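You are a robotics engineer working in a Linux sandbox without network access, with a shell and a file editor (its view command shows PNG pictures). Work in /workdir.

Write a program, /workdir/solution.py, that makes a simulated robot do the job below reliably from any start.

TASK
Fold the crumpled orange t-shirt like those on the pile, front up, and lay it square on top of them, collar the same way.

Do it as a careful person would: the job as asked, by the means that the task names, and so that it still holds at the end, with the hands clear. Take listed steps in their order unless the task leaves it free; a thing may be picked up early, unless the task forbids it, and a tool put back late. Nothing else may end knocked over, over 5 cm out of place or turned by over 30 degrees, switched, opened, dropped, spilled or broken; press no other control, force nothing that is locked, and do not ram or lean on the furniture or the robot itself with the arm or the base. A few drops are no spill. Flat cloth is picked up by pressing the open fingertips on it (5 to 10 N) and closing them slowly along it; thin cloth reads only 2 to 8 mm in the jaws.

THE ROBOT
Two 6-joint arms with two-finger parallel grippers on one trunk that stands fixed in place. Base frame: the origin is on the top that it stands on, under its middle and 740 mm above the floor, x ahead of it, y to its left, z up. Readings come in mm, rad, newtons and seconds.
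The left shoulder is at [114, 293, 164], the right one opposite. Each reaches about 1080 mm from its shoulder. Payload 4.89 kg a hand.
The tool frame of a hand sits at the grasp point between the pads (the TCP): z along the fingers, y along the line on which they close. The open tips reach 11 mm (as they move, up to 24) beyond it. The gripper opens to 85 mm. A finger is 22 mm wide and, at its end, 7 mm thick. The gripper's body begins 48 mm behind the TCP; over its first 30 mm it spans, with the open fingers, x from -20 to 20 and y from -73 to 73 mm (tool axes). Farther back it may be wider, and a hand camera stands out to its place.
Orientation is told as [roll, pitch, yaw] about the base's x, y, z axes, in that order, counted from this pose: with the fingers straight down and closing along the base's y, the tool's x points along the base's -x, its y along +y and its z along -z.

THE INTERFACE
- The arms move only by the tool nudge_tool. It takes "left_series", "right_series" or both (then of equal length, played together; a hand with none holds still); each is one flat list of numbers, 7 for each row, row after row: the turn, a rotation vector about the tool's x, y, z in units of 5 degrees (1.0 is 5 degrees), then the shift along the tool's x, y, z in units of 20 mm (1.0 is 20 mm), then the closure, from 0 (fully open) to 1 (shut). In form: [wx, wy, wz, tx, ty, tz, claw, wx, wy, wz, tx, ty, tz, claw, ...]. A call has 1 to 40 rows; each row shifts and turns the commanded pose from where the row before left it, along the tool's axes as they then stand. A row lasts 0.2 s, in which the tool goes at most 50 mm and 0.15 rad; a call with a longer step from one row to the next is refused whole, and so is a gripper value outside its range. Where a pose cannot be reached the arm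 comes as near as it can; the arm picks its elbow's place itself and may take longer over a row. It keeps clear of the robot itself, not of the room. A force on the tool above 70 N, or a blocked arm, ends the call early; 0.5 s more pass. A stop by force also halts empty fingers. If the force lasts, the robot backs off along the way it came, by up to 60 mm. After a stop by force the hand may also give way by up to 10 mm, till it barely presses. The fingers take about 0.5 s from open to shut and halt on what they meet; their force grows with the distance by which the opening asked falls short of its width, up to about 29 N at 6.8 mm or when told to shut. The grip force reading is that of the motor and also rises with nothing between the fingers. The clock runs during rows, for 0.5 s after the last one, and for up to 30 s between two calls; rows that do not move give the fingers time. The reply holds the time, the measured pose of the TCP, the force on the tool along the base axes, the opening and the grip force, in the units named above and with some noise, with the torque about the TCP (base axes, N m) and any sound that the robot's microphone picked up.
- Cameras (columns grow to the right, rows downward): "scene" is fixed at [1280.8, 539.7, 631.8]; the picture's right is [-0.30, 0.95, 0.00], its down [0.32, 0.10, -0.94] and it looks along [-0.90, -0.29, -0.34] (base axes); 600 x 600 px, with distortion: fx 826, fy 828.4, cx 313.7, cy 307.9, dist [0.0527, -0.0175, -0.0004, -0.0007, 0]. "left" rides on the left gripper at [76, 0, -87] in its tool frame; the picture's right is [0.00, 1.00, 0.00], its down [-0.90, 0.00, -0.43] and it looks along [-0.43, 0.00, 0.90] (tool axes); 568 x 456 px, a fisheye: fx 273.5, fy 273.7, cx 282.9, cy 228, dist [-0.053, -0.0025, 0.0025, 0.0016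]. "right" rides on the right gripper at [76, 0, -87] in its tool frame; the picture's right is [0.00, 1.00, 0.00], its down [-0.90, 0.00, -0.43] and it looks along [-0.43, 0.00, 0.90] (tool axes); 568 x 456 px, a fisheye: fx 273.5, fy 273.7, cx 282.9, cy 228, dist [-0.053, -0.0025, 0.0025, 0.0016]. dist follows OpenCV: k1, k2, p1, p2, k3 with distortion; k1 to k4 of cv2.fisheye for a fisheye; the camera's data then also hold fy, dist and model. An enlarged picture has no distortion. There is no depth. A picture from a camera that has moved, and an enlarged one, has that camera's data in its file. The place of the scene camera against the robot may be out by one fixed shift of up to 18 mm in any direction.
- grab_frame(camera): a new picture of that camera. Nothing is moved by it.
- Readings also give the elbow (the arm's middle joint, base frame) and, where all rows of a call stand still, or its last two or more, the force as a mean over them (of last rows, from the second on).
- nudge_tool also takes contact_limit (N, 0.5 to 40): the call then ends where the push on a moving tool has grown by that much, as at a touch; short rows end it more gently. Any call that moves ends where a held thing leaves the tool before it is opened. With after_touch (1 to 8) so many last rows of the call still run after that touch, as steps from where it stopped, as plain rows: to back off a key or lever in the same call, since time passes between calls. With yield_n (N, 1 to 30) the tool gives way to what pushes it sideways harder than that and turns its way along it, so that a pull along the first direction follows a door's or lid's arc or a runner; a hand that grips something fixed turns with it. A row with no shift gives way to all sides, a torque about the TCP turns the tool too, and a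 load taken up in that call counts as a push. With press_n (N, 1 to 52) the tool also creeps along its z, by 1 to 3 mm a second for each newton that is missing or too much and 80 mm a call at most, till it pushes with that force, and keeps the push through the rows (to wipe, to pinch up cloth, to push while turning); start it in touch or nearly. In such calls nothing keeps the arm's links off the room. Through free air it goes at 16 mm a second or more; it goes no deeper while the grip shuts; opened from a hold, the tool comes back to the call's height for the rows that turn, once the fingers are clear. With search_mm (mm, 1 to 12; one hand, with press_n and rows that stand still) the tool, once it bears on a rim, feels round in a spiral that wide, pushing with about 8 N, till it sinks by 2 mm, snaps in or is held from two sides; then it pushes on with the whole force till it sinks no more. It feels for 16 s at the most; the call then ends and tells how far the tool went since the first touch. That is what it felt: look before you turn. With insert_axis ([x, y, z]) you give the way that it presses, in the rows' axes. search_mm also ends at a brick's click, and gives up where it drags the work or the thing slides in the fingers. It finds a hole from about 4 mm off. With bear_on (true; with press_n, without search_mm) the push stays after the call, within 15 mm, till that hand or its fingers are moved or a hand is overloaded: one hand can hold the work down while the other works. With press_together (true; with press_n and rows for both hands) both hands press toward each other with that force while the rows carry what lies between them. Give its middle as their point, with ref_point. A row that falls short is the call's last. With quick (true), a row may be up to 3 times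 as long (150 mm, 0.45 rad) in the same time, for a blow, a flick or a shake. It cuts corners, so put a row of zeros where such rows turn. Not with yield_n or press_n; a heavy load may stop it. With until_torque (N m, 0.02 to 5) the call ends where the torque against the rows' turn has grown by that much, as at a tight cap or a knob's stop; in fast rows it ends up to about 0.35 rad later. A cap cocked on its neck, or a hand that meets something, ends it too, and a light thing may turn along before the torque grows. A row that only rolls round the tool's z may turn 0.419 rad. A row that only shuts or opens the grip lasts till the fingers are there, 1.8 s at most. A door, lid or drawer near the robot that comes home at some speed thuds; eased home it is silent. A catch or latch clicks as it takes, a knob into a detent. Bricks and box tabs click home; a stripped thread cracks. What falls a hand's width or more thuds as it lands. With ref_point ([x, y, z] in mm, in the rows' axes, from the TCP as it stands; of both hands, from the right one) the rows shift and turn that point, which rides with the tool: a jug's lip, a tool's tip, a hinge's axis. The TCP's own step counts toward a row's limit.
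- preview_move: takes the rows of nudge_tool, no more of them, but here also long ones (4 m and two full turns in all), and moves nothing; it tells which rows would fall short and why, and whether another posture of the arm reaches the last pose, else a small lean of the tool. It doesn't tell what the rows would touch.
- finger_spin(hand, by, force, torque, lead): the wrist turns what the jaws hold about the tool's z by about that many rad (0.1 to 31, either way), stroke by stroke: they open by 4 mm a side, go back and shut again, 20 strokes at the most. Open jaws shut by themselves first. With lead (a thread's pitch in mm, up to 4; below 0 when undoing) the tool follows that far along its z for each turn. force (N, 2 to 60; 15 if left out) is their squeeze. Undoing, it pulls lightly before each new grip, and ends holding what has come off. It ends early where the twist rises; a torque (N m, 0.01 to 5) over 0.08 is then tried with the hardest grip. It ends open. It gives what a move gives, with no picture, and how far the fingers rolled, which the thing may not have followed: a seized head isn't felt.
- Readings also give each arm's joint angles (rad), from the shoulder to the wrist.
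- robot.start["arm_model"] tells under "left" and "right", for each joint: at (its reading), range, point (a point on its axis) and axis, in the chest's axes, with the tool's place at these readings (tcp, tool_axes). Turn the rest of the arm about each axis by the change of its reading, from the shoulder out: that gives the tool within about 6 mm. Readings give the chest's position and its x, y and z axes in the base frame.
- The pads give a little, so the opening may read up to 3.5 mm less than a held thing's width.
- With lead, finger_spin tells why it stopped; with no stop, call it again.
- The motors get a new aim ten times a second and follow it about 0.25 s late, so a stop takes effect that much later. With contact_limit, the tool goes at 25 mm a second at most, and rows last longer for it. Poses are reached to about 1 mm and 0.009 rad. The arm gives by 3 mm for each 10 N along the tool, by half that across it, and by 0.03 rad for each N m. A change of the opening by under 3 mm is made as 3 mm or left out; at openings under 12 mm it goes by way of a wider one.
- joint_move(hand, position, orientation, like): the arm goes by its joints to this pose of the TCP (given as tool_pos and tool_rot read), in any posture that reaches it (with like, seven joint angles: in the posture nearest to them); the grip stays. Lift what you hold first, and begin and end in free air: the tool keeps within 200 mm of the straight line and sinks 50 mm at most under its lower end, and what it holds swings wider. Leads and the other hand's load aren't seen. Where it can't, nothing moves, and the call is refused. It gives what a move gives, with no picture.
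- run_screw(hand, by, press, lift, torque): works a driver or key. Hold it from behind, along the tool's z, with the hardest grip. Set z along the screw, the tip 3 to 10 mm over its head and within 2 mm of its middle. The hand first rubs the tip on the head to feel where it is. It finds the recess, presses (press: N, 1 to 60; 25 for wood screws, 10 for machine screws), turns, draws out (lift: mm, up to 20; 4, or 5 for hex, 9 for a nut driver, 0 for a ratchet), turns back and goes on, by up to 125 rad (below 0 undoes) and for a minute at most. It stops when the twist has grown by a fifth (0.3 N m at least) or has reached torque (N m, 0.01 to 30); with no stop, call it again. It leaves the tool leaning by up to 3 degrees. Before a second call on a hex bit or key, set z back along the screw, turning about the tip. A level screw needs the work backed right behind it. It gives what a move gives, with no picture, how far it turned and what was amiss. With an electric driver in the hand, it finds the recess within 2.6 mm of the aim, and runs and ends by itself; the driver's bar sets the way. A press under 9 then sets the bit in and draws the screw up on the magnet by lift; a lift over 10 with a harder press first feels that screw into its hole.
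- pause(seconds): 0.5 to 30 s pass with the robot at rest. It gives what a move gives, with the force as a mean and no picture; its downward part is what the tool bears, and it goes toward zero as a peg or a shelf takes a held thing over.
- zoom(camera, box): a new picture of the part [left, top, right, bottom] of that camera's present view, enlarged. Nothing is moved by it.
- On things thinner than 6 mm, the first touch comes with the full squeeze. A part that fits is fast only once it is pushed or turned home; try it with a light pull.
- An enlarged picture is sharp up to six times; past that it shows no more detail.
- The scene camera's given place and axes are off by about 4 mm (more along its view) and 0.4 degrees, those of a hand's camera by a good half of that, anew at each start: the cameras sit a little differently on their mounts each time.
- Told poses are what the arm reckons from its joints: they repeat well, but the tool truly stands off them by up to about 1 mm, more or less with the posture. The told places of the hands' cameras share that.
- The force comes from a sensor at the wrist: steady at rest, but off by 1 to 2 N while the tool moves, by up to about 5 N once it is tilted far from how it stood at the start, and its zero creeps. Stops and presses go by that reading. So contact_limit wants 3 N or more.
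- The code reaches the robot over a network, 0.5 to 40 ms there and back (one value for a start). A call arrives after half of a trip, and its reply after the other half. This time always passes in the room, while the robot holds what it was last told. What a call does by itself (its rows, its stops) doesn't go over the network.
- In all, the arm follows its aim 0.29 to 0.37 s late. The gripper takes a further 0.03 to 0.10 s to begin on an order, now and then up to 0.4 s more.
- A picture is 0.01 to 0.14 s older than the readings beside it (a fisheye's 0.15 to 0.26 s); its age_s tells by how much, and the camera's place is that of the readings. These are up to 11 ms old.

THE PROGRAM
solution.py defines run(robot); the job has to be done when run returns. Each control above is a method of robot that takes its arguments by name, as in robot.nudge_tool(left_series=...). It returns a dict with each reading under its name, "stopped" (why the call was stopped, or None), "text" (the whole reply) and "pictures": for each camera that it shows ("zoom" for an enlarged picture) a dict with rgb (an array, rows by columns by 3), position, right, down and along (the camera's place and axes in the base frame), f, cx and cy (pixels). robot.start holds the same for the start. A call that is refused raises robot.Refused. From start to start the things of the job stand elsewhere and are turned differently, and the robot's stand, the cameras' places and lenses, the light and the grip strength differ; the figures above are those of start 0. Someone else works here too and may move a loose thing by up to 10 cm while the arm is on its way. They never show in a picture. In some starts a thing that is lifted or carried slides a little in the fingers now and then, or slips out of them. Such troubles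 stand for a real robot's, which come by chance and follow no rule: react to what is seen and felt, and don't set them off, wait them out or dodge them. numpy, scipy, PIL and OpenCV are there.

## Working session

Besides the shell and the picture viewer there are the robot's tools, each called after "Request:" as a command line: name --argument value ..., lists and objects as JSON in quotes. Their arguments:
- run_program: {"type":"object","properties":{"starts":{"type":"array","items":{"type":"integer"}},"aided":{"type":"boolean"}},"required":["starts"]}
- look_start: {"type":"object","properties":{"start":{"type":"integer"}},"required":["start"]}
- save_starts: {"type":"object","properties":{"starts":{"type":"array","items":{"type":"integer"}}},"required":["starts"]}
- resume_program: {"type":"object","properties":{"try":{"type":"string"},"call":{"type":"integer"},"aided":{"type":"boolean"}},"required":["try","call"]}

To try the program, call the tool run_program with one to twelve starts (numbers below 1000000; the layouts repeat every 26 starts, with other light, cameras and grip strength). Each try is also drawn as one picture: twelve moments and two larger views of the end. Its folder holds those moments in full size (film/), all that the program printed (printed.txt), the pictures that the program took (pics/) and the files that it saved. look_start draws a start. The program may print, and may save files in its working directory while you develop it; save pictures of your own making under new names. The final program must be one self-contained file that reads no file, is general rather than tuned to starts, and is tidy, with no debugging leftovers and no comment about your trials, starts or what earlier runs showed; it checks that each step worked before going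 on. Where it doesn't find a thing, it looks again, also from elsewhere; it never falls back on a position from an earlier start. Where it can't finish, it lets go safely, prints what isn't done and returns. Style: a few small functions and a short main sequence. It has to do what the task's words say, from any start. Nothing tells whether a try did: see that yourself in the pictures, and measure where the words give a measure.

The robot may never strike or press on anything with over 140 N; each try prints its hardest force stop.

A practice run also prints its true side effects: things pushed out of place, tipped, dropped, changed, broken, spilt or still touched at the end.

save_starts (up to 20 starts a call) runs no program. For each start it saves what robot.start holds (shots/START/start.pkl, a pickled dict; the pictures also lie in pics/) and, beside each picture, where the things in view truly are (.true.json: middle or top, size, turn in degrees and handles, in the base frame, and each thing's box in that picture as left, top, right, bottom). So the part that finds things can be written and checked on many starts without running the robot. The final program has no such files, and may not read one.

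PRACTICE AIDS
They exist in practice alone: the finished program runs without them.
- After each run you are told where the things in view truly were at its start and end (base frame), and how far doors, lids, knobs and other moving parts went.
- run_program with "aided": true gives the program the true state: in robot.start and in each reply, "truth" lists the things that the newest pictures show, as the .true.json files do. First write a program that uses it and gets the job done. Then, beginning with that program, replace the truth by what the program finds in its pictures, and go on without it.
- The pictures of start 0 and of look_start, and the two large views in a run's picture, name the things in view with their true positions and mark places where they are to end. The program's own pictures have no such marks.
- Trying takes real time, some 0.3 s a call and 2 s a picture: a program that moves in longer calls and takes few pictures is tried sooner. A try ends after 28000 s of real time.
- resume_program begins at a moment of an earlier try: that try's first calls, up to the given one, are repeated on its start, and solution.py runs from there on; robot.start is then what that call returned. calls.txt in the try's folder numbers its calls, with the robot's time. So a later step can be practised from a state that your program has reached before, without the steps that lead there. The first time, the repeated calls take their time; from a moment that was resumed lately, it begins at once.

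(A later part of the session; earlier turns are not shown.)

```bash
cd /workdir; ls runs | tail -15; wc -l src/*.py dev/*.py
```

```text
014_start1015
015_start1015
016_start1015
017_start1
017_start1006
017_start1008
017_start1013
017_start11
017_start17
017_start18
017_start26
017_start27
017_start7
017_start8
017_start9
   187 src/a_core.py
   161 src/b_see.py
   173 src/c_move.py
   123 src/d_hands.py
   144 src/e_unfold.py
   101 src/f_fold.py
   122 src/g_stack.py
   172 dev/core.py
    14 dev/exp.py
    73 dev/fake.py
    13 dev/fres.py
    71 dev/hooks.py
   120 dev/lib.py
   201 dev/lib0.py
  1011 dev/main.py
    12 dev/mont.py
    15 dev/sheet.py
     2 dev/sub.py
    18 dev/tops.py
    16 dev/towplot.py
    14 dev/zs.py
  2763 total
```

```bash
cd /workdir; cat src/a_core.py src/b_see.py
```

```text
from collections import namedtuple
from functools import wraps
from itertools import permutations, product

import cv2
import numpy as np
from scipy import ndimage as ndi
from scipy.optimize import least_squares
from scipy.spatial.transform import Rotation as Rot

HANDS = ("left", "right")
SIDE = {"left": 1, "right": -1}
OTHER = {"left": "right", "right": "left"}
EX, EY, EZ = np.eye(3)
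FINGERS_DOWN = np.diag([-1.0, 1, -1])

# The right arm; the left one is its mirror image.
SHOULDER = np.array([60.0, -420, 164])
UPPER_ARM, FOREARM, WRIST_OFFSET, WRIST, TOOL = 425, 392, 134, 100, 242
JOINT_RANGE = np.array([[-2.96, 2.96], [-1.65, 1.95], [0.15, 2.86], [-1.15, 4.76], [0.25, 2.89], [-3.05, 3.05]])
REAR_BOUND = -255
OPEN, SHUT = 85, 0
CAMERA_MOUNT = np.array([76.0, 0, -87])


class Setback(Exception):
    """A step did not work out."""


class Miss(Setback):
    """The fingers shut without catching the cloth."""


def require(condition, trouble):
    if not condition:
        raise Setback(trouble)


# ---------------------------------------------------------------- geometry

def vec(*values):
    return np.array(values, float)


def norm(v):
    return np.linalg.norm(v, axis=-1)


def unit(v):
    v = np.asarray(v, float)
    return v / (norm(v)[..., None] + 1e-12)


def at(point, z):
    return vec(point[0], point[1], z)


def turn(axis, degrees):
    return Rot.from_rotvec(unit(axis) * np.radians(degrees)).as_matrix()


def heading(degrees):
    return vec(np.cos(np.radians(degrees)), np.sin(np.radians(degrees)))


def bearing_of(direction):
    return np.degrees(np.arctan2(direction[1], direction[0]))


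def left_of(direction):
    return vec(-direction[1], direction[0])


def rotated(offsets, degrees):
    return offsets @ turn(EZ, degrees)[:2, :2].T


def wrapped(degrees):
    return (degrees + 180) % 360 - 180


def tilted(axes, toward, degrees):
    """The tool's axes with the fingers swung toward a level direction."""
    return turn(np.cross(-EZ, at(toward, 0)), degrees) @ axes


def tool_axes(fingers, camera_side):
    z = unit(fingers)
    x = unit(camera_side - z * np.dot(camera_side, z))
    return np.column_stack([x, np.cross(z, x), z])


# ---------------------------------------------------------------- arm model

def mirror(hand):
    return vec(1, -SIDE[hand], 1)


def joints_for(hand, p, R):
    """Joint angles for tool poses (elbow up); NaN where out of reach."""
    m = mirror(hand)
    p, R = np.reshape(p, (-1, 3)) * m, np.reshape(R, (-1, 3, 3)) * np.outer(m, m)
    z = R[:, :, 2]
    w = p - TOOL * z - SHOULDER
    with np.errstate(invalid="ignore"):
        q1 = np.arctan2(w[:, 1], w[:, 0]) - np.arcsin(WRIST_OFFSET / norm(w[:, :2]))
        out = np.column_stack([np.cos(q1), np.sin(q1), 0 * q1])
        across = np.cross(EZ, out)
        a = unit(np.cross(z, across))
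        x, y = ((w - WRIST * a) * out).sum(1), w[:, 2] - WRIST * a[:, 2]
        q3 = np.arccos((x * x + y * y - UPPER_ARM ** 2 - FOREARM ** 2) / (2 * UPPER_ARM * FOREARM))
    q2 = np.arctan2(x, y) - np.arctan2(FOREARM * np.sin(q3), UPPER_ARM + FOREARM * np.cos(q3))
    q4 = (q2 + q3 + np.arctan2(a[:, 2], (a * out).sum(1)) + 1.335) % (2 * np.pi) - 1.335
    q5 = np.arccos(np.clip((z * across).sum(1), -1, 1))
    q6 = np.arctan2((a * R[:, :, 1]).sum(1), -(a * R[:, :, 0]).sum(1))
    return np.column_stack([q1, q2, q3, q4, q5, q6])


def skeleton(hand, q):
    """The arm's corner points from the shoulder to the TCP, and the tool's axes."""
    q1, q2, q3, q4, q5, q6 = np.reshape(q, (-1, 6)).T[:, :, None]
    out = np.cos(q1) * EX + np.sin(q1) * EY
    across = np.cross(EZ, out)

    def ray(angle):
        return np.sin(angle) * out + np.cos(angle) * EZ

    a = ray(q2 + q3 - q4 + np.pi / 2)
    z = np.cos(q5) * across + np.sin(q5) * np.cross(across, a)
    x = np.sin(q6) * np.cross(z, -a) - np.cos(q6) * a
    links = [SHOULDER + 0 * a, 138 * across, UPPER_ARM * ray(q2), -131 * across, FOREARM * ray(q2 + q3),
             127 * across, WRIST * a, TOOL * z]
    m = mirror(hand)
    return np.cumsum(np.stack(links, 1), 1) * m, np.stack([x, np.cross(z, x), z], -1) * np.outer(m, m)


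def rod(a, b, radius, count):
    centres = np.linspace(a, b, count, axis=-2)
    return np.concatenate([centres, np.full(centres.shape[:-1] + (1,), radius)], -1)


MAST = np.vstack([rod(vec(0, 0, 110), vec(-190, 0, 860), 18, 22), rod(vec(-80, 0, 100), vec(65, 0, 100), 30, 5),
                  [[-195, 0, 900, 60], [0, 0, 30, 50]]])


def arm_balls(hand, q):
    """Balls (x, y, z, radius) that cover the upper arm, the forearm, the wrist and the gripper."""
    P, R = skeleton(hand, q)

    def link(i, radius, count):
        return rod(P[:, i], P[:, i + 1], radius, count)

    def on_tool(a, b, radius, count):
        return rod(P[:, 7] + R @ vec(*a), P[:, 7] + R @ vec(*b), radius, count)

    gripper = [on_tool((0, 0, -200), (0, 0, -100), 42, 4), on_tool((0, -48, -62), (0, 48, -62), 24, 4),
               on_tool((86, 0, -105), (86, 0, -105), 32, 1), on_tool((0, 0, -25), (0, 0, 5), 18, 2)]
    return (np.hstack([link(0, 66, 4), link(1, 48, 9), link(2, 66, 3)]), link(3, 42, 9),
            np.hstack([link(4, 48, 4), link(5, 48, 3)]), np.hstack(gripper))


def gap(a, b):
    a, b = a[..., :, None, :], b[..., None, :, :]
    return (norm(a[..., :3] - b[..., :3]) - a[..., 3] - b[..., 3]).min((-1, -2))


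def margins(hand, q, front_bound):
    q = np.reshape(q, (-1, 6))
    upper, fore, wrist, gripper = parts = arm_balls(hand, q)
    whole, end = np.hstack(parts), np.hstack([wrist, gripper])
    foot = rod(at(SHOULDER, 10) * mirror(hand), SHOULDER * mirror(hand), 104, 4)
    return dict(joint=300 * np.minimum(q - JOINT_RANGE[:, 0], JOINT_RANGE[:, 1] - q).min(1),
                back=(whole[..., 0] - whole[..., 3]).min(1) - REAR_BOUND,
                front=front_bound - (whole[..., 0] + whole[..., 3]).max(1),
                table=(whole[:, :-2, 2] - whole[:, :-2, 3]).min(1),
                mast=gap(whole, MAST), foot=gap(end, foot), upper=gap(end, upper), fore=gap(gripper, fore))


def clearance(hand, q, front_bound):
    """How far (mm) each posture keeps from the joints' ends, the bench, the workspace's bounds and the robot."""
    return np.nan_to_num(np.min(list(margins(hand, q, front_bound).values()), 0), nan=-999)


def clearance_between(q_left, q_right):
    return gap(np.hstack(arm_balls("left", q_left)), np.hstack(arm_balls("right", q_right)))


# ---------------------------------------------------------------- pictures

CELL = 2.0
BENCH = np.stack(np.meshgrid(np.arange(-200, 760, CELL), np.arange(-1100, 1100, CELL), indexing="ij"), -1)
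FINGERS_ROW = 38


def disc(radius):
    return cv2.getStructuringElement(cv2.MORPH_ELLIPSE, (2 * int(radius) + 1,) * 2)


def morph(mask, operation, radius):
    return cv2.morphologyEx(mask.astype(np.uint8), operation, disc(radius)) > 0


def blobs(mask, least):
    """The connected parts of a mask, the largest first."""
    labels, _ = ndi.label(mask)
    sizes = np.bincount(labels[mask], minlength=1)
    return [labels == i for i in np.argsort(-sizes) if sizes[i] >= least]


def lifted(points, z):
    return np.concatenate([points, np.full(points.shape[:-1] + (1,), float(z))], -1)


def orange_in(rgb):
    red, green, blue = np.log(cv2.GaussianBlur(rgb.astype(np.float32), (0, 0), 0.8) + 4).transpose(2, 0, 1)
    redness, yellowness = red - green, green - blue
    grey = (red > np.log(60)) & (abs(redness) < 0.2)
    cast = np.median(redness[grey]) if grey.any() else 0
    return (redness - cast > 0.35) & (yellowness > 0.12) & (red > np.log(28))


class View:
    """A hand camera's picture together with the camera's place."""

    def __init__(self, data):
        self.rgb = data["rgb"]
        self.position = np.array(data["position"], float)
        self.axes = np.array([data["right"], data["down"], data["along"]], float)
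        self.focal, self.centre = vec(data["f"], data["fy"]), vec(data["cx"], data["cy"])
        self.distortion = [*data["dist"][::-1], 1]
        self.orange = orange_in(self.rgb)

    def project(self, points):
        local = (points - self.position) @ self.axes.T
        angle = np.minimum(np.arctan2(norm(local[..., :2]), local[..., 2]), 1.6)
        radius = angle * np.polyval(self.distortion, angle ** 2)
        return unit(local[..., :2]) * radius[..., None] * self.focal + self.centre

    def sample(self, image, points):
        pixels = self.project(points).astype(np.float32)
        return cv2.remap(image.astype(np.float32), pixels[..., 0], pixels[..., 1], cv2.INTER_LINEAR)

    def unhidden(self):
        """The pixels inside the lens's circle and ahead of the fingers."""
        offset = np.dstack(np.indices(self.orange.shape)[::-1]) - self.centre
        return (norm(offset) < self.focal[0]) & (offset[..., 1] < FINGERS_ROW)


class Patch:
    """Cloth as seen from above, on the grid of the bench."""

    def __init__(self, mask, orange):
        self.mask, self.orange = mask, mask & orange
        self.points = BENCH[mask]
        self.centre = self.points.mean(0)
        self.area = len(self.points) * CELL ** 2
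        self.stripes = BENCH[morph(mask & ~orange, cv2.MORPH_OPEN, 4)]
        contours, _ = cv2.findContours(mask.astype(np.uint8), cv2.RETR_EXTERNAL, cv2.CHAIN_APPROX_NONE)
        columns, rows = max(contours, key=len)[:, 0].T
        self.outline = BENCH[rows, columns]

    def end(self, through, direction, band=8):
        """Where the cloth ends along a line."""
        offsets = self.points - through
        near = abs(offsets @ left_of(direction)) < band
        require(near.any(), "the cloth is not where it should lie")
        return through + direction * (offsets[near] @ direction).max()


def patches(views, z):
    """The pieces of cloth that all views agree on at a height, the largest first."""
    points = lifted(BENCH, z)
    orange = np.array([view.sample(view.orange, points) > 0.5 for view in views])
    seen = np.array([view.sample(view.unhidden(), points) > 0.5 for view in views])
    orange = orange.any(0) & (orange | ~seen).all(0)
    cloth = ndi.binary_fill_holes(morph(morph(orange, cv2.MORPH_OPEN, 1), cv2.MORPH_CLOSE, 12))
    return [Patch(mask, orange) for mask in blobs(cloth, 8000 / CELL ** 2)]


def bench_edge(views):
    """The x at which the bench's top ends: the long straight line that all views put in one place."""
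    points = lifted(BENCH[BENCH[:, 0, 0] > 250, ::2], 0)
    scores = []
    for view in views:
        shade = view.sample(np.log(view.rgb.mean(2) + 4), points)
        usable = view.sample(morph(view.unhidden() & ~view.orange, cv2.MORPH_ERODE, 4), points) > 0.5
        step = abs(ndi.gaussian_filter(shade, (1.5, 5), order=(1, 0))) * usable
        near = abs(points[0, :, 1] - view.position[1]) < 450
        scores.append(np.percentile(step[:, near], 60, axis=1))
    score = ndi.gaussian_filter1d(np.min(ndi.maximum_filter1d(scores, 5), 0), 2)
    return points[score.argmax(), 0, 0] if score.max() > 0.004 else None


Rectangle = namedtuple("Rectangle", "centre collar length width")


def folded_shape(patch):
    """A folded shirt's rectangle; the collar lies at the end away from the stripes."""
    centre, size, angle = cv2.minAreaRect(patch.outline.astype(np.float32))
    along = heading(angle if size[0] > size[1] else angle + 90)
    require(len(patch.stripes) > 500, "no stripes show on the folded shirt")
    collar = along * np.sign((centre - patch.stripes.mean(0)) @ along)
    return Rectangle(vec(*centre), collar, max(size), min(size))


def corners_of(shape):
    return shape.centre + np.array([[1, 1], [1, -1], [-1, -1], [-1, 1]]) @ [
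        shape.collar * shape.length / 2, left_of(shape.collar) * shape.width / 2]


def neckline(across):
    """Points of the shirt's top edge, upward and leftward from the middle of its neck."""
    return np.column_stack([np.interp(abs(across), [0, 30, 55, 77, 90, 211], [0, 2, 9, 19, 4, -39]), across])


def find_neck(patch, bearings, across):
    """The middle of the neck, the bearing in which it points, and how badly the outline fits there."""
    rim = patch.orange & ~ndi.binary_erosion(patch.orange)
    distance = CELL * cv2.distanceTransform((~rim).astype(np.uint8), cv2.DIST_L2, 3)
    fits = []
    for bearing in bearings:
        points = BENCH[rim][:, None] + rotated(neckline(across), bearing)
        misfits = ndi.map_coordinates(distance, ((points - BENCH[0, 0]) / CELL).T, order=1, mode="nearest")
        misfits = np.sqrt((misfits ** 2).mean(0))
        fits.append((BENCH[rim][misfits.argmin()], bearing, misfits.min()))
    return min(fits, key=lambda fit: fit[2])


def lowest_corner(views, holder):
    """A point just above the lowest tip of the cloth that hangs from a hand, carved out of its outlines."""
    across = np.arange(-220, 220, 4.0)
    level = np.stack(np.meshgrid(across, across), -1) + holder[:2]
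    shapes = [morph(np.any(blobs(view.orange, 600)[:1] or [view.orange], 0), cv2.MORPH_CLOSE, 5) for view in views]
    shapes = [morph(shape, cv2.MORPH_DILATE, 1) for shape in shapes]

    def sections(z):
        points = lifted(level, z)
        inside = np.all([view.sample(shape, points) > 0.5 for view, shape in zip(views, shapes)], 0)
        return [points[mask] for mask in blobs(inside, 3)]

    for z in np.arange(max(holder[2] - 820, 120), holder[2] - 200, 4):
        for tip in sections(z):
            near = [point for part in sections(z + 20) for point in part[norm(part - tip.mean(0)) < 45]]
            if near:
                return np.mean(near, 0)
    raise Setback("the hanging shirt is not in sight")
```

```bash
cd /workdir; cat src/c_move.py src/d_hands.py
```

```text
# ---------------------------------------------------------------- motion

Goal = namedtuple("Goal", "position axes opening", defaults=(None, None, None))
Leg = namedtuple("Leg", "goals step by_joints eased rows", defaults=(48, False, False, 1))


def flight(goals, step=90, eased=False):
    """A fast leg through free air, along the joints."""
    return Leg(goals, step, by_joints=True, eased=eased)


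def rest(seconds):
    return Leg({}, rows=round(seconds / 0.2))


def poses_between(hand, a, b, fractions, by_joints):
    t = fractions[:, None]
    if by_joints:
        qa, qb = joints_for(hand, a.position, a.axes), joints_for(hand, b.position, b.axes)
        require(not np.isnan(qb).any(), "a place is out of reach")
        points, axes = skeleton(hand, qa + (qb - qa) * t)
        return points[:, -1], axes
    whole_turn = Rot.from_matrix(a.axes.T @ b.axes).as_rotvec()
    return a.position + (b.position - a.position) * t, a.axes @ Rot.from_rotvec(whole_turn * t).as_matrix()


def timing(leg, starts, ends):
    """How much of a leg is done after each of its rows."""
    rows = leg.rows
    for hand in starts:
        points, axes = poses_between(hand, starts[hand], ends[hand], np.linspace(0, 1, 11), leg.by_joints)
        turns = Rot.from_matrix(axes[:-1].transpose(0, 2, 1) @ axes[1:]).magnitude()
        rows = max(rows, 10 * norm(np.diff(points, axis=0)).max() / leg.step, 10 * turns.max() / 0.33)
    count = np.arange(1, np.ceil(rows - 1e-6) + 1 + 2 * leg.eased)
    speed = np.minimum(np.minimum(count, count[::-1]), 3 if leg.eased else 1)
    return np.cumsum(speed) / speed.sum()


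def series_for(start, path):
    rows = []
    for a, b in zip([start] + path, path):
        rotation = Rot.from_matrix(a.axes.T @ b.axes).as_rotvec(degrees=True)
        rows.append([*rotation / 5, *a.axes.T @ (b.position - a.position) / 20, np.clip(1 - b.opening / OPEN, 0, 1)])
    return np.array(rows)


class Arms:
    """The two arms; every path is checked against the arm model before it is run."""

    def __init__(self, robot):
        self.robot, self.state = robot, robot.start
        self.opening = dict.fromkeys(HANDS, OPEN)
        self.front_bound = 660

    def position(self, hand):
        return vec(*self.state[hand + "_tool_pos"])

    def axes(self, hand):
        return Rot.from_euler("xyz", self.state[hand + "_tool_rot"]).as_matrix() @ FINGERS_DOWN

    def pose(self, hand):
        return Goal(self.position(hand), self.axes(hand), self.opening[hand])

    def joints(self, hand):
        return joints_for(hand, self.position(hand), self.axes(hand))

    def force(self, hand):
        return vec(*self.state[hand + "_contact_force"])

    def holds(self, hand):
        return self.opening[hand] == SHUT and 0.9 < self.state[hand + "_width"] < 25

    def span(self):
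        return norm(self.position("left") - self.position("right"))

    def look(self, hand):
        return View(self.robot.grab_frame(camera=hand)["pictures"][hand])

    def room(self, hand, points, axes, alone=False):
        points = np.reshape(points, (-1, 3))
        joints = {hand: joints_for(hand, points, [axes] * len(points)), OTHER[hand]: self.joints(OTHER[hand])}
        apart = np.inf if alone else np.nan_to_num(clearance_between(joints["left"], joints["right"])).min()
        return min(clearance(hand, joints[hand], self.front_bound).min(), apart)

    def roomiest(self, hand, points, options, enough=25, alone=False):
        """The first of the tool's orientations that leaves enough room at all points, or else the best."""
        rooms = []
        for axes in options:
            rooms.append(self.room(hand, points, axes, alone))
            if rooms[-1] >= enough:
                break
        return options[np.argmax(rooms)]

    def choose(self, points, options, enough=20):
        """The tools' orientations, the earliest among their options, that leave room at the hands' points."""
        joints = {hand: self.joints(hand)[None] for hand in HANDS}
        rooms = {hand: vec(enough) for hand in HANDS}
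        for hand in points:
            places = np.reshape(points[hand], (-1, 3))
            joints[hand] = np.array([joints_for(hand, places, [axes] * len(places)) for axes in options[hand]])
            rooms[hand] = clearance(hand, joints[hand], self.front_bound).reshape(-1, len(places)).min(1)
        best, most = (0, 0), -np.inf
        for i, j in sorted(np.ndindex(len(rooms["left"]), len(rooms["right"])), key=sum):
            room = min(rooms["left"][i], rooms["right"][j], enough)
            if room > most:
                room = min(room, clearance_between(joints["left"][i], joints["right"][j]).min())
                best, most = ((i, j), room) if room > most else (best, most)
        return {hand: options[hand][index] for hand, index in zip(HANDS, best) if hand in points}

    def fitted(self, goals):
        """The goals with the tools leaned just enough to leave room."""
        leans = sorted(product(range(-40, 41, 10), repeat=2), key=norm)
        options = {hand: [tilted(goal.axes, lean, norm(lean)) for lean in leans] for hand, goal in goals.items()}
        axes = self.choose({hand: goal.position for hand, goal in goals.items()}, options, 15)
        return {hand: goal._replace(axes=axes[hand]) for hand, goal in goals.items()}

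    def paths(self, legs):
        hands = [hand for hand in HANDS if any(hand in leg.goals for leg in legs)]
        starts, paths = {hand: self.pose(hand) for hand in hands}, {hand: [] for hand in hands}
        for leg in legs:
            ends = {hand: Goal(*[old if new is None else new for old, new in zip(start, leg.goals.get(hand, start))])
                    for hand, start in starts.items()}
            fractions = timing(leg, starts, ends)
            for hand, (a, b) in zip(hands, zip(starts.values(), ends.values())):
                openings = np.round(a.opening + (b.opening - a.opening) * fractions, 2)
                paths[hand] += map(Goal, *poses_between(hand, a, b, fractions, leg.by_joints), openings)
            starts = ends
        return paths

    def is_clear(self, paths):
        joints = {hand: self.joints(hand) for hand in HANDS}
        apart = clearance_between(*joints.values())[0]
        for hand, path in paths.items():
            now = clearance(hand, joints[hand], self.front_bound)[0]
            joints[hand] = joints_for(hand, [pose.position for pose in path], [pose.axes for pose in path])
            if clearance(hand, joints[hand], self.front_bound).min() < min(0, now - 3):
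                return False
        return clearance_between(*joints.values()).min() > min(0, apart - 3)

    def can(self, *legs):
        try:
            return self.is_clear(self.paths(legs))
        except Setback:
            return False

    def move(self, *legs, **options):
        paths = self.paths(legs)
        require(self.is_clear(paths), "an arm has no room for a move")
        for first in range(0, max(map(len, paths.values())), 40):
            self.play({hand: path[first:first + 40] for hand, path in paths.items()}, options)

    def travel(self, goals, *then, eased=False):
        """Goes to the goals by the first route that is clear, and on through further legs."""
        rise = Leg({hand: Goal(self.position(hand) + 150 * EZ) for hand in goals})
        routes = [[flight(goals, eased=eased)], [Leg(goals, 70)]]
        routes += [[flight({hand: goals[hand]}) for hand in order] for order in permutations(goals)]
        routes += [[rise] + route for route in routes]
        self.move(*next((route for route in routes if self.can(*route)), routes[0]), *then)

    def play(self, paths, options):
        series = {hand + "_series": series_for(self.pose(hand), path) for hand, path in paths.items()}
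        if any(norm(rows[:, :3]).max() > 1.7 or norm(rows[:, 3:6]).max() > 2.47 for rows in series.values()):
            options = dict(options, quick=True)
        try:
            self.state = self.robot.nudge_tool(**{name: rows.ravel().tolist() for name, rows in series.items()}, **options)
        except self.robot.Refused as refusal:
            raise Setback(f"a move was refused: {refusal}") from None
        self.opening.update({hand: path[-1].opening for hand, path in paths.items()})
        if "contact_limit" not in options:
            require(not self.state["stopped"], f"a move was stopped: {self.state['stopped']}")
            require(all(norm(self.position(hand) - path[-1].position) < 25 for hand, path in paths.items()), "an arm fell short")


# ---------------------------------------------------------------- handling cloth

def outward(hand, point):
    """The level direction in which the arm stretches to reach a point."""
    offset = at(point, 0) * mirror(hand) - at(SHOULDER, 0)
    angle = np.arctan2(offset[1], offset[0]) - np.arcsin(min(1, WRIST_OFFSET / norm(offset)))
    return vec(np.cos(angle), np.sin(angle), 0) * mirror(hand)


def reaching(hand, point, rise, spin=0):
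    """The tool's axes with the fingers raised from straight down toward where the arm stretches."""
    out = outward(hand, point)
    return tilted(turn(EZ, spin * SIDE[hand]) @ tool_axes(-EZ, -out), out, rise)


def tip_reach(opening):
    return 24 - 57.15 * (1 - np.sqrt(1 - ((opening / 2 - 5) / 57.15) ** 2))


def tips_at(point, axes, opening, height):
    """The goal that has the fingertips at a height over a point of the bench."""
    return Goal(at(point, height + 11 * abs(axes[2, 0])) - axes[:, 2] * tip_reach(opening), axes, opening)


def pinch_options(camera_side):
    """The tool's axes that set both fingertips down alike, the most upright first."""
    upright = tool_axes(-EZ, at(camera_side, 0))
    return [tilted(upright, camera_side, angle) for angle in (0, 10, -10, 20, -20, 30, -30, 40, -40)]


def column(point):
    return [at(point, 25), at(point, 130)]


def pinch(arms, points, options, opening=45, floor=0):
    """Presses the open fingertips on the cloth at each hand's point and shuts them slowly."""
    axes = arms.choose({hand: column(point) for hand, point in points.items()}, options)

    def level(width, heights):
        return {hand: tips_at(points[hand], axes[hand], width, floor + height)
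                for hand, height in zip(points, np.broadcast_to(heights, len(points)))}

    arms.travel(level(opening, 130), Leg(level(opening, 25), 55), Leg(level(opening, 5), 12))
    heights = 5 + np.clip([(arms.force(hand)[2] - 7) * 0.4 - 1 for hand in points], -4.5, 8)
    arms.move(*[Leg(level(width, heights + 0.6 * (row % 2))) for row, width in enumerate(np.linspace(opening, SHUT, 6))])
    if not all(map(arms.holds, points)):
        release(arms, points)
        raise Miss("the fingers did not catch the cloth")


def insistent(grasp):
    """Has a grasp that missed begun again, looking included, up to three times in all."""
    @wraps(grasp)
    def repeated(*arguments):
        for _ in range(2):
            try:
                return grasp(*arguments)
            except Miss:
                pass
        return grasp(*arguments)
    return repeated


def release(arms, hands, opening=40):
    """Opens the fingers and draws them back."""
    def back(distance, rise):
        return {hand: Goal(arms.position(hand) - distance * arms.axes(hand)[:, 2] + rise * EZ, arms.axes(hand), opening)
                for hand in hands}

    arms.move(Leg(back(3, 0), rows=3), Leg(back(6, 0)), Leg(arms.fitted(back(45, 10)), 25), Leg(arms.fitted(back(60, 40))))


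def stretch(arms, most):
    """Draws the hands apart until the cloth between them is taut."""
    direction = unit(arms.position("left") - arms.position("right"))
    goals = {hand: Goal(arms.position(hand) + SIDE[hand] * direction * most / 2) for hand in HANDS}
    arms.move(Leg(goals, step=4), contact_limit=3.5)
    require(all(map(arms.holds, HANDS)), "the shirt slipped out of a hand")
    return arms.span()


def held_out(arms, x, z, span, lean=0, toe=0, slant=0, y=0):
    """Goals that hold a line of the shirt along y. The fingers lean toward the robot and toe in toward each other."""
    half = vec(0, np.sqrt(span ** 2 - slant ** 2), slant) / 2
    changes = sorted(product(range(-24, 25, 8), repeat=2), key=norm)
    goals = {}
    for hand, side in SIDE.items():
        point = vec(x, y, z + abs(slant) / 2) + side * half
        options = [tilted(tilted(tool_axes(-EZ, side * EY), -side * EY, toe + a), -EX, lean + b) for a, b in changes]
        goals[hand] = Goal(point, arms.roomiest(hand, point, options, 15, alone=True))
    return goals


def overhead(hand, x=380, y=190, z=430, lean=15):
    return Goal(vec(x, SIDE[hand] * y, z), tilted(FINGERS_DOWN, -EX, lean), OPEN)


def stand_aside(arms, hand):
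    arms.travel({hand: overhead(hand, x=450, y=430, z=420, lean=0)})


def look_down(arms, hands=HANDS, **where):
    arms.travel({hand: overhead(hand, **where) for hand in hands}, rest(0.4))
    return [arms.look(hand) for hand in hands]


def find_shirt(arms, height=8, hands=HANDS, **where):
    for place in (where, dict(x=430, y=240, z=470, lean=5)):
        for patch in patches(look_down(arms, hands, **place), height):
            if abs(patch.centre[1]) < 480:
                return patch
    raise Setback("the shirt is not in sight")


def find_pile(arms, hands):
    for place in (dict(x=425, y=690, z=440, lean=20), dict(x=470, y=620, z=540, lean=15)):
        piles = [patch for view in look_down(arms, hands, **place) for patch in patches([view], 30)
                 if abs(patch.centre[1]) > 480]
        if piles:
            return folded_shape(max(piles, key=lambda patch: len(patch.stripes)))
    raise Setback("the pile is not in sight")
```

```bash
cd /workdir; cat src/e_unfold.py
```

```text
# ---------------------------------------------------------------- unfolding

HANG_HEIGHT, TIP_HEIGHT = 1020, 300
DIAGONAL = 745


def survey(arms):
    """The pile, and the x up to which the shirt is laid out."""
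    arms.move(Leg({hand: overhead(hand) for hand in HANDS}, 80))
    edge = bench_edge(look_down(arms) + look_down(arms, x=440, y=300, z=380, lean=20))
    if edge:
        arms.front_bound = 900
    return find_pile(arms, HANDS), edge or 430


def loose_tip(arms, shirt, edge, end):
    """A hand and a spot for the tip of cloth that sticks out farthest within reach, at one end (along y) if given."""
    reach = norm(shirt.outline - shirt.centre + vec(0, 150 * end))
    peaks = np.flatnonzero(reach == ndi.maximum_filter1d(reach, 21, mode="wrap"))
    for hand, tip in product(HANDS, shirt.outline[peaks[np.argsort(-reach[peaks])]]):
        out = unit(tip - shirt.points[norm(shirt.points - tip) < 90].mean(0))
        point = shirt.points[norm(shirt.points - tip) < 50].mean(0)
        options = pinch_options(out) + pinch_options(-out)
        if point[0] < edge - 15 and any(arms.room(hand, column(point), axes, alone=True) > 12 for axes in options):
            return hand, point, options
    raise Setback("no edge of the shirt is within reach")


@insistent
def pick_up(arms, edge, end):
    """Pinches a loose tip of the shirt, and tells which hand has it."""
    hand, point, options = loose_tip(arms, find_shirt(arms), edge, end)
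    stand_aside(arms, OTHER[hand])
    pinch(arms, {hand: point}, {hand: options}, 70)
    return hand


def watch_pose(hand, axis, bearing):
    """The free hand's pose that has its camera level and aimed at a vertical line."""
    direction = at(heading(-SIDE[hand] * bearing), 0)
    axes = tool_axes(direction - 0.45 * EZ, -EZ)
    return Goal(at(axis, TIP_HEIGHT) - 350 * direction - axes @ CAMERA_MOUNT, axes, OPEN)


def hang(arms, hand, edge):
    """Lifts the shirt until it hangs free and still."""
    point = vec(np.clip(edge - 90, 260, 300), SIDE[hand] * 120, HANG_HEIGHT)
    if arms.position(hand)[2] < 170:
        arms.move(Leg(arms.fitted({hand: Goal(at(arms.position(hand), 180), arms.axes(hand))})))
    goal = Goal(point, reaching(hand, point, 95, 150 * np.sign(arms.joints(hand)[0, 5])))
    arms.travel({hand: goal}, flight({OTHER[hand]: watch_pose(OTHER[hand], point, 126)}), rest(1.6), eased=True)
    require(arms.holds(hand), "the shirt slipped out of the hand")


@insistent
def take_lowest_corner(arms, hand):
    top, views = arms.position(OTHER[hand]), []
    for bearing in (126, 98):
        arms.travel({hand: watch_pose(hand, top, bearing)}, rest(0.2))
        views.append(arms.look(hand))
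    point = lowest_corner(views, top)
    options = [turn(EZ, swing * SIDE[hand]) @ reaching(hand, point, rise)
               for rise in (100, 85, 70, 55) for swing in (0, 15, -15, 30, -30, 45, -45, 60, -60)]
    axes = max(options, key=lambda a: min(arms.room(hand, [point, point - 110 * a[:, 2] - 45 * EZ], a), 15))
    ready = {hand: Goal(point - 110 * axes[:, 2] - 45 * EZ, axes, OPEN)}
    arms.travel(ready, rest(0.4))
    point = lowest_corner(views + [arms.look(hand)], top)
    arms.move(Leg({hand: Goal(point - 30 * axes[:, 2] - 45 * EZ)}, 40), Leg({hand: Goal(point)}, 30))
    arms.move(Leg({hand: Goal(point + 3 * EZ, None, SHUT)}), Leg({hand: Goal(point + 9 * EZ)}, rows=2))
    if not arms.holds(hand):
        arms.move(Leg(ready))
        raise Miss("the fingers did not catch the hanging corner")


def keep_one_hold(arms, keeper="right"):
    """Leaves the shirt to one hand, if any holds it, and tells which."""
    holders = [hand for hand in (keeper, OTHER[keeper]) if arms.holds(hand)]
    if not holders:
        return None
    release(arms, [OTHER[holders[0]]])
    stand_aside(arms, OTHER[holders[0]])
    return holders[0]


def spread_diagonal(arms, edge, holder):
    """Takes the lowest corner, hand after hand, until the shirt is held by two opposite ones."""
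    for _ in range(4):
        hang(arms, holder, edge)
        take_lowest_corner(arms, OTHER[holder])
        span = arms.span()
        arms.travel(held_out(arms, 300, 620, span - 100, 10, 15), Leg(held_out(arms, 300, 620, span + 10, 10, 15)))
        if stretch(arms, 110) > DIAGONAL:
            return
        holder = keep_one_hold(arms, OTHER[holder])
    raise Setback("the shirt does not come untangled")


def lay_yoke(arms, edge):
    """Lays the shoulders down and lets go of the sleeve; the right hand keeps the hem's corner up."""
    span = arms.span() - 4
    slope = dict(span=span, toe=15, slant=-0.45 * span, y=50)
    arms.move(Leg(held_out(arms, 160, 300, lean=40, **slope)), rest(0.4), Leg(held_out(arms, min(edge - 40, 400), 50, **slope), 35))
    release(arms, ["left"])


@insistent
def take_shoulder(arms):
    """The left hand takes the shoulder on the side whose hem the right hand holds."""
    shirt = find_shirt(arms, 5, ["left"], x=340, y=130, z=400)
    neck, bearing, misfit = find_neck(shirt, range(134, 178, 2), np.arange(0, 180, 4))
    require(misfit < 3.2 and neck[0] < arms.position("right")[0] - 80, "the shoulders do not lie open")
    point = neck + rotated(vec(-66, 214), bearing)
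    pinch(arms, {"left": point}, {"left": pinch_options(heading(bearing + 15))})
    arms.move(Leg(arms.fitted({"left": Goal(at(point, 440) + vec(0, 110, 0), arms.axes("left"))})))


def lift_side(arms, span):
    """Lifts the shirt by the line between the hands, and tells that line's length."""
    arms.move(Leg({hand: Goal(at(arms.position(hand), max(200, arms.position(hand)[2]))) for hand in HANDS}),
              flight(held_out(arms, 330, 610, span, 0, 10), 70))
    return stretch(arms, 150) - 3


def shake_out(arms, span):
    """Shakes the shirt until its hem hangs straight down from the right hand."""
    for _ in range(2):
        view = arms.look("right")
        below = lifted(np.dstack(np.mgrid[-120:120:5, -30:80:5]), -330) + arms.position("right")
        if view.sample(view.orange, below).sum() > 8:
            return
        arms.move(*[Leg(held_out(arms, x, z, span - 25, 0, 10), 140) for x, z in [(420, 700), (270, 580)] * 3], rest(0.6))


def lay_open(arms, edge, span):
    """Lays the shirt toward the robot, so that its free side lies flat along the bench's edge."""
    low = np.interp(edge, [365, 410, 465], [225, 185, 150])
    if arms.front_bound > edge + 300 and K["hangover"]:
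        start = [Leg(held_out(arms, edge + 70, 560, span, -15)), Leg(held_out(arms, edge + 60, 410, span))]
    else:
        start = [Leg(held_out(arms, edge + 90, 600, span, -15)), Leg(held_out(arms, edge - 35, 460, span, 10), 35)]
    arms.move(*start, Leg(held_out(arms, 135, low, span, 58, -15), 35), Leg(held_out(arms, 185, 65, span - 10, 55, -15), 35))
    release(arms, HANDS)
```

```bash
cd /workdir; cat src/f_fold.py src/g_stack.py
```

```text
# ---------------------------------------------------------------- folding

SHIRT_LENGTH, STRIPE_LENGTH = 670, 300
INNER_CREASE = 120


def line_ends(shirt, through, up):
    ends = {"left": shirt.end(through, up, 3) - 22 * up, "right": shirt.end(through, -up, 3) + 20 * up}
    require(up[1] > 0.95 and norm(ends["left"] - ends["right"]) > 480, "the shirt does not lie open")
    return ends


def side_line(shirt):
    """The ends of a line just inside the side that lies flat."""
    require(np.ptp(shirt.points[shirt.points[:, 1] < shirt.points[:, 1].min() + 150, 0]) > 180, "the shirt does not lie open")
    outer = shirt.end(shirt.centre - 100 * EY[:2], EX[:2])
    hem = shirt.end(outer - 70 * EX[:2], -EY[:2])
    side = np.array([shirt.end(hem + distance * EY[:2], EX[:2], 3) for distance in range(50, 330, 20)])
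    slope, offset = np.polyfit(side[:, 1], side[:, 0], 1)
    return line_ends(shirt, vec(offset - 28, 0), unit(vec(slope, 1)))


def fold_line(shirt, width):
    """The ends of the outer lengthwise fold, which lies square to the stripes; None unless the front is up and flat."""
    if len(shirt.stripes) < 600:
        return None
    stripes = shirt.stripes[shirt.stripes[:, 0] > shirt.stripes[:, 0].max() - 150]
    up = min(map(heading, np.arange(70, 110, 0.5)), key=lambda way: np.ptp(np.percentile(stripes @ way, [1, 99])))
    out = -left_of(up)
    through = out * (np.percentile(stripes @ out, 99) + 3 - (STRIPE_LENGTH - width) / 2) + up * (stripes @ up).mean()
    hem = shirt.end(through + 30 * out, -up, 3) - shirt.end(through - 60 * out, -up, 3)
    ends = line_ends(shirt, through, unit(up + left_of(unit(hem))))
    return ends if norm(ends["left"] - ends["right"]) > 565 else None


@insistent
def take_side(arms, width):
    """Pinches both ends of the first fold, or else of the free side, and tells whether it was the fold."""
    shirt = find_shirt(arms, 5)
    fold = fold_line(shirt, width)
    ends = fold or side_line(shirt)
    pinch(arms, ends, {hand: pinch_options(unit(ends[hand] - ends[OTHER[hand]])) for hand in HANDS})
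    return fold is not None


def turn_front_up(arms, edge, width):
    """Turns the shirt over from side to side until it is held by its first fold, front up."""
    span = lift_side(arms, 550)
    for _ in range(4):
        shake_out(arms, span)
        lay_open(arms, edge, span)
        at_fold = take_side(arms, width)
        span = lift_side(arms, arms.span() + 15)
        if at_fold:
            return
    raise Setback("the shirt's front does not show")


def fold_sides(arms, width):
    """Lays the hanging shirt down in a zigzag, with both sides under it, and draws it toward its hem."""
    span, inner = arms.span() - 3, INNER_CREASE
    arms.move(Leg(held_out(arms, inner + 270, width + 270, span)), Leg(held_out(arms, inner + 120, width + 120, span, 35, -10), 35),
              Leg(held_out(arms, inner, width, span, 60, -15), 35), Leg(held_out(arms, inner + 100, width - 80, span, 45, -10), 35),
              Leg(held_out(arms, inner + width, 32, span, 40), 35), Leg(held_out(arms, inner + width, 32, span, 40, y=-K["shift"]), 25))
    release(arms, HANDS)


def checked_shape(patch, length, width):
    shape = folded_shape(patch)
    require(abs(shape.length - length) < 0.06 * length and abs(shape.width - width) < 20
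            and patch.area > 0.88 * shape.length * shape.width, "a fold did not come out square")
    return shape


@insistent
def take_cross_fold(arms, edge, pile):
    """Pinches both ends of the cross fold, and tells the direction toward the collar."""
    strip = find_shirt(arms, 15)
    shape = checked_shape(strip, SHIRT_LENGTH, pile.width)
    up = shape.collar * np.sign(shape.collar[1])
    out = -left_of(up)
    middle = shape.centre + up * (shape.length / 2 - pile.length)
    ends = {"left": strip.end(middle, out) - 30 * out, "right": strip.end(middle, -out) + 30 * out}
    ends["left"][0] = min(ends["left"][0], edge - 12)
    pinch(arms, ends, dict.fromkeys(HANDS, pinch_options(-out)))
    return up


def fold_half(arms, up):
    """Rolls the cross fold up over the collar and back, which lays the hem's half under the front."""
    start = {hand: arms.pose(hand) for hand in HANDS}

    def leg(ahead, z, lean, step):
        return Leg(arms.fitted({hand: Goal(at(pose.position[:2] + ahead * up, z), tilted(pose.axes, up, lean))
                                for hand, pose in start.items()}), step)

    arms.move(leg(40, 60, 0, 30), leg(260, 177, -5, 45), leg(400, 295, 10, 45), leg(180, 250, 25, 85), leg(70, 140, 20, 55),
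              leg(10, 36, 0, 40), leg(-K["drag"], 34, 0, 25))
    release(arms, HANDS)


# ---------------------------------------------------------------- stacking

PILE_HEIGHT = 39
FOOT_RADIUS = 75
FRICTION_RADIUS = 122
K = dict(hangover=True, shift=110, drag=15, u=62, peak=45, carry=18, roll=20, pitch=0, over=0, w=56, inset=20)


def towing_path(packet, grip, pile, foot, edge):
    """The places and turns of a grip that tows the folded shirt, like a cart, round an arm's foot onto the pile."""
    shape = folded_shape(packet)
    drawbar = grip - shape.centre
    wheelbase = norm(drawbar) + FRICTION_RADIUS ** 2 / norm(drawbar)
    swing = wrapped(bearing_of(pile.collar) - bearing_of(shape.collar))
    target = pile.centre + rotated(drawbar, swing)
    swing -= np.sign(swing) * K.get("lag", 0)
    rim = packet.outline[::8] - grip
    t = np.linspace(0, 1, 40)

    def course(plan):
        step, steering = plan[0], np.interp(t, np.linspace(0, 1, len(plan) - 1), plan[1:])
        rates = np.degrees(step * np.sin(np.radians(steering)) / wheelbase)
        turns = np.cumsum(rates)
        return grip + step * np.cumsum(heading(bearing_of(drawbar) + turns - rates / 2 + steering).T, 0), turns, steering

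    def faults(plan):
        places, turns, steering = course(plan)
        swept = places[:, None] + rim @ np.stack([heading(turns).T, heading(turns + 90).T], 1)
        overhang = np.maximum(swept[..., 0] - edge, 0).max(1)
        brush = np.maximum(FOOT_RADIUS - norm(swept - foot).min(1), 0)
        return np.concatenate([steering * np.interp(t, [0.6, 1], [1.5, 4]), 6 * np.maximum(abs(steering) - 42, 0), overhang,
                               12 * brush, 60 * (places[-1] - target), [150 * (turns[-1] - swing)]])

    guess = [norm(target - grip) / 36] + [swing / 3] * 7
    return course(least_squares(faults, guess, ftol=1e-5, max_nfev=60).x)[:2]


def tow(arms, hand, pile, edge):
    packet = find_shirt(arms, 20)
    pile = find_pile(arms, [hand])
    shape = checked_shape(packet, pile.length + 8, pile.width)
    out, short = -left_of(shape.collar), SIDE[hand] * shape.collar
    grip = packet.end(shape.centre + (K["u"] if hand == "left" else 120) * short, out) - K["inset"] * out
    places, turns = towing_path(packet, grip, pile, (SHOULDER * mirror(hand))[:2], edge if hand == "left" else 560)
    stand_aside(arms, OTHER[hand])
    pinch(arms, {hand: grip}, {hand: pinch_options(short)}, K["w"], 2)
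    upright = tool_axes(-EZ, at(short, 0))
    outline = corners_of(pile).astype(np.float32)
    legs = []
    for i, (place, angle) in enumerate(zip(places, turns)):
        inside = cv2.pointPolygonTest(outline, tuple(place), True)
        inside = max(inside, 60) if norm(place - places[-1]) < 150 else inside
        height = np.interp(inside, [-200, -90, 0, 60], [12, PILE_HEIGHT + K["peak"], PILE_HEIGHT + K["peak"], PILE_HEIGHT + K["carry"]])
        f = min(i / 8, 1)
        axes = turn(EZ, angle) @ tilted(tilted(upright, -out, f * K["pitch"]), short, f * K["roll"])
        legs.append(Leg({hand: tips_at(place, axes, SHUT, height)}, 40))
    free = OTHER[hand]
    arms.move(*legs[:14])
    post = vec(480, SIDE[hand] * 200, 330)
    arms.move(*legs[14:23])
    arms.travel({free: Goal(post, reaching(free, post, 35), OPEN)}, rest(0.2))
    arms.look(free)
    arms.move(*legs[23:31])
    post = vec(470, 400 if hand == 'left' else -200, 330)
    arms.travel({free: Goal(post, reaching(free, post, 30), OPEN)}, rest(0.2))
    arms.look(free)
    arms.move(*legs[31:])
    arms.look(free)
    way = unit(places[-1] - pile.centre)
    final = turn(EZ, turns[-1]) @ tilted(upright, -out, K["pitch"])
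    arms.move(Leg({hand: tips_at(places[-1] + K["over"] * way, final, SHUT, PILE_HEIGHT + 9)}, 20),
              Leg({hand: tips_at(places[-1], final, SHUT, PILE_HEIGHT + 7)}, 15))
    release(arms, [hand])
    arms.look(free)
    stand_aside(arms, free)


def stack(arms, pile, edge):
    hand = "left" if pile.centre[1] > 0 else "right"
    tow(arms, hand, pile, edge)
    inspect(arms, hand, pile)


def inspect(arms, hand, pile):
    pass


# ---------------------------------------------------------------- the job

def put_down(arms):
    """Lowers the shirt onto the bench if it is still held, and lets go."""
    holder = keep_one_hold(arms)
    if holder:
        high, low = vec(300, -SIDE[holder] * 100, 560), vec(300, SIDE[holder] * 200, 60)
        if arms.position(holder)[2] > 130:
            arms.travel({holder: Goal(high, reaching(holder, high, 0))}, Leg({holder: Goal(low, reaching(holder, low, 0))}))
        release(arms, [holder])


def fold_and_stack(arms, pile, edge, holder):
    spread_diagonal(arms, edge, holder)
    lay_yoke(arms, edge)
    take_shoulder(arms)
    turn_front_up(arms, edge, pile.width)
    fold_sides(arms, pile.width + 3)
    fold_half(arms, take_cross_fold(arms, edge, pile))
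    stack(arms, pile, edge)


def run(robot):
    arms = Arms(robot)
    pile, edge = survey(arms)
    end = 0
    for attempt in range(K.get("attempts", 2)):
        try:
            fold_and_stack(arms, pile, edge, keep_one_hold(arms) or pick_up(arms, edge, end))
            return
        except Setback as trouble:
            print("Starting again:", trouble)
            end = 1
            if arms.state["time"] > K.get("late", 75):
                return
```

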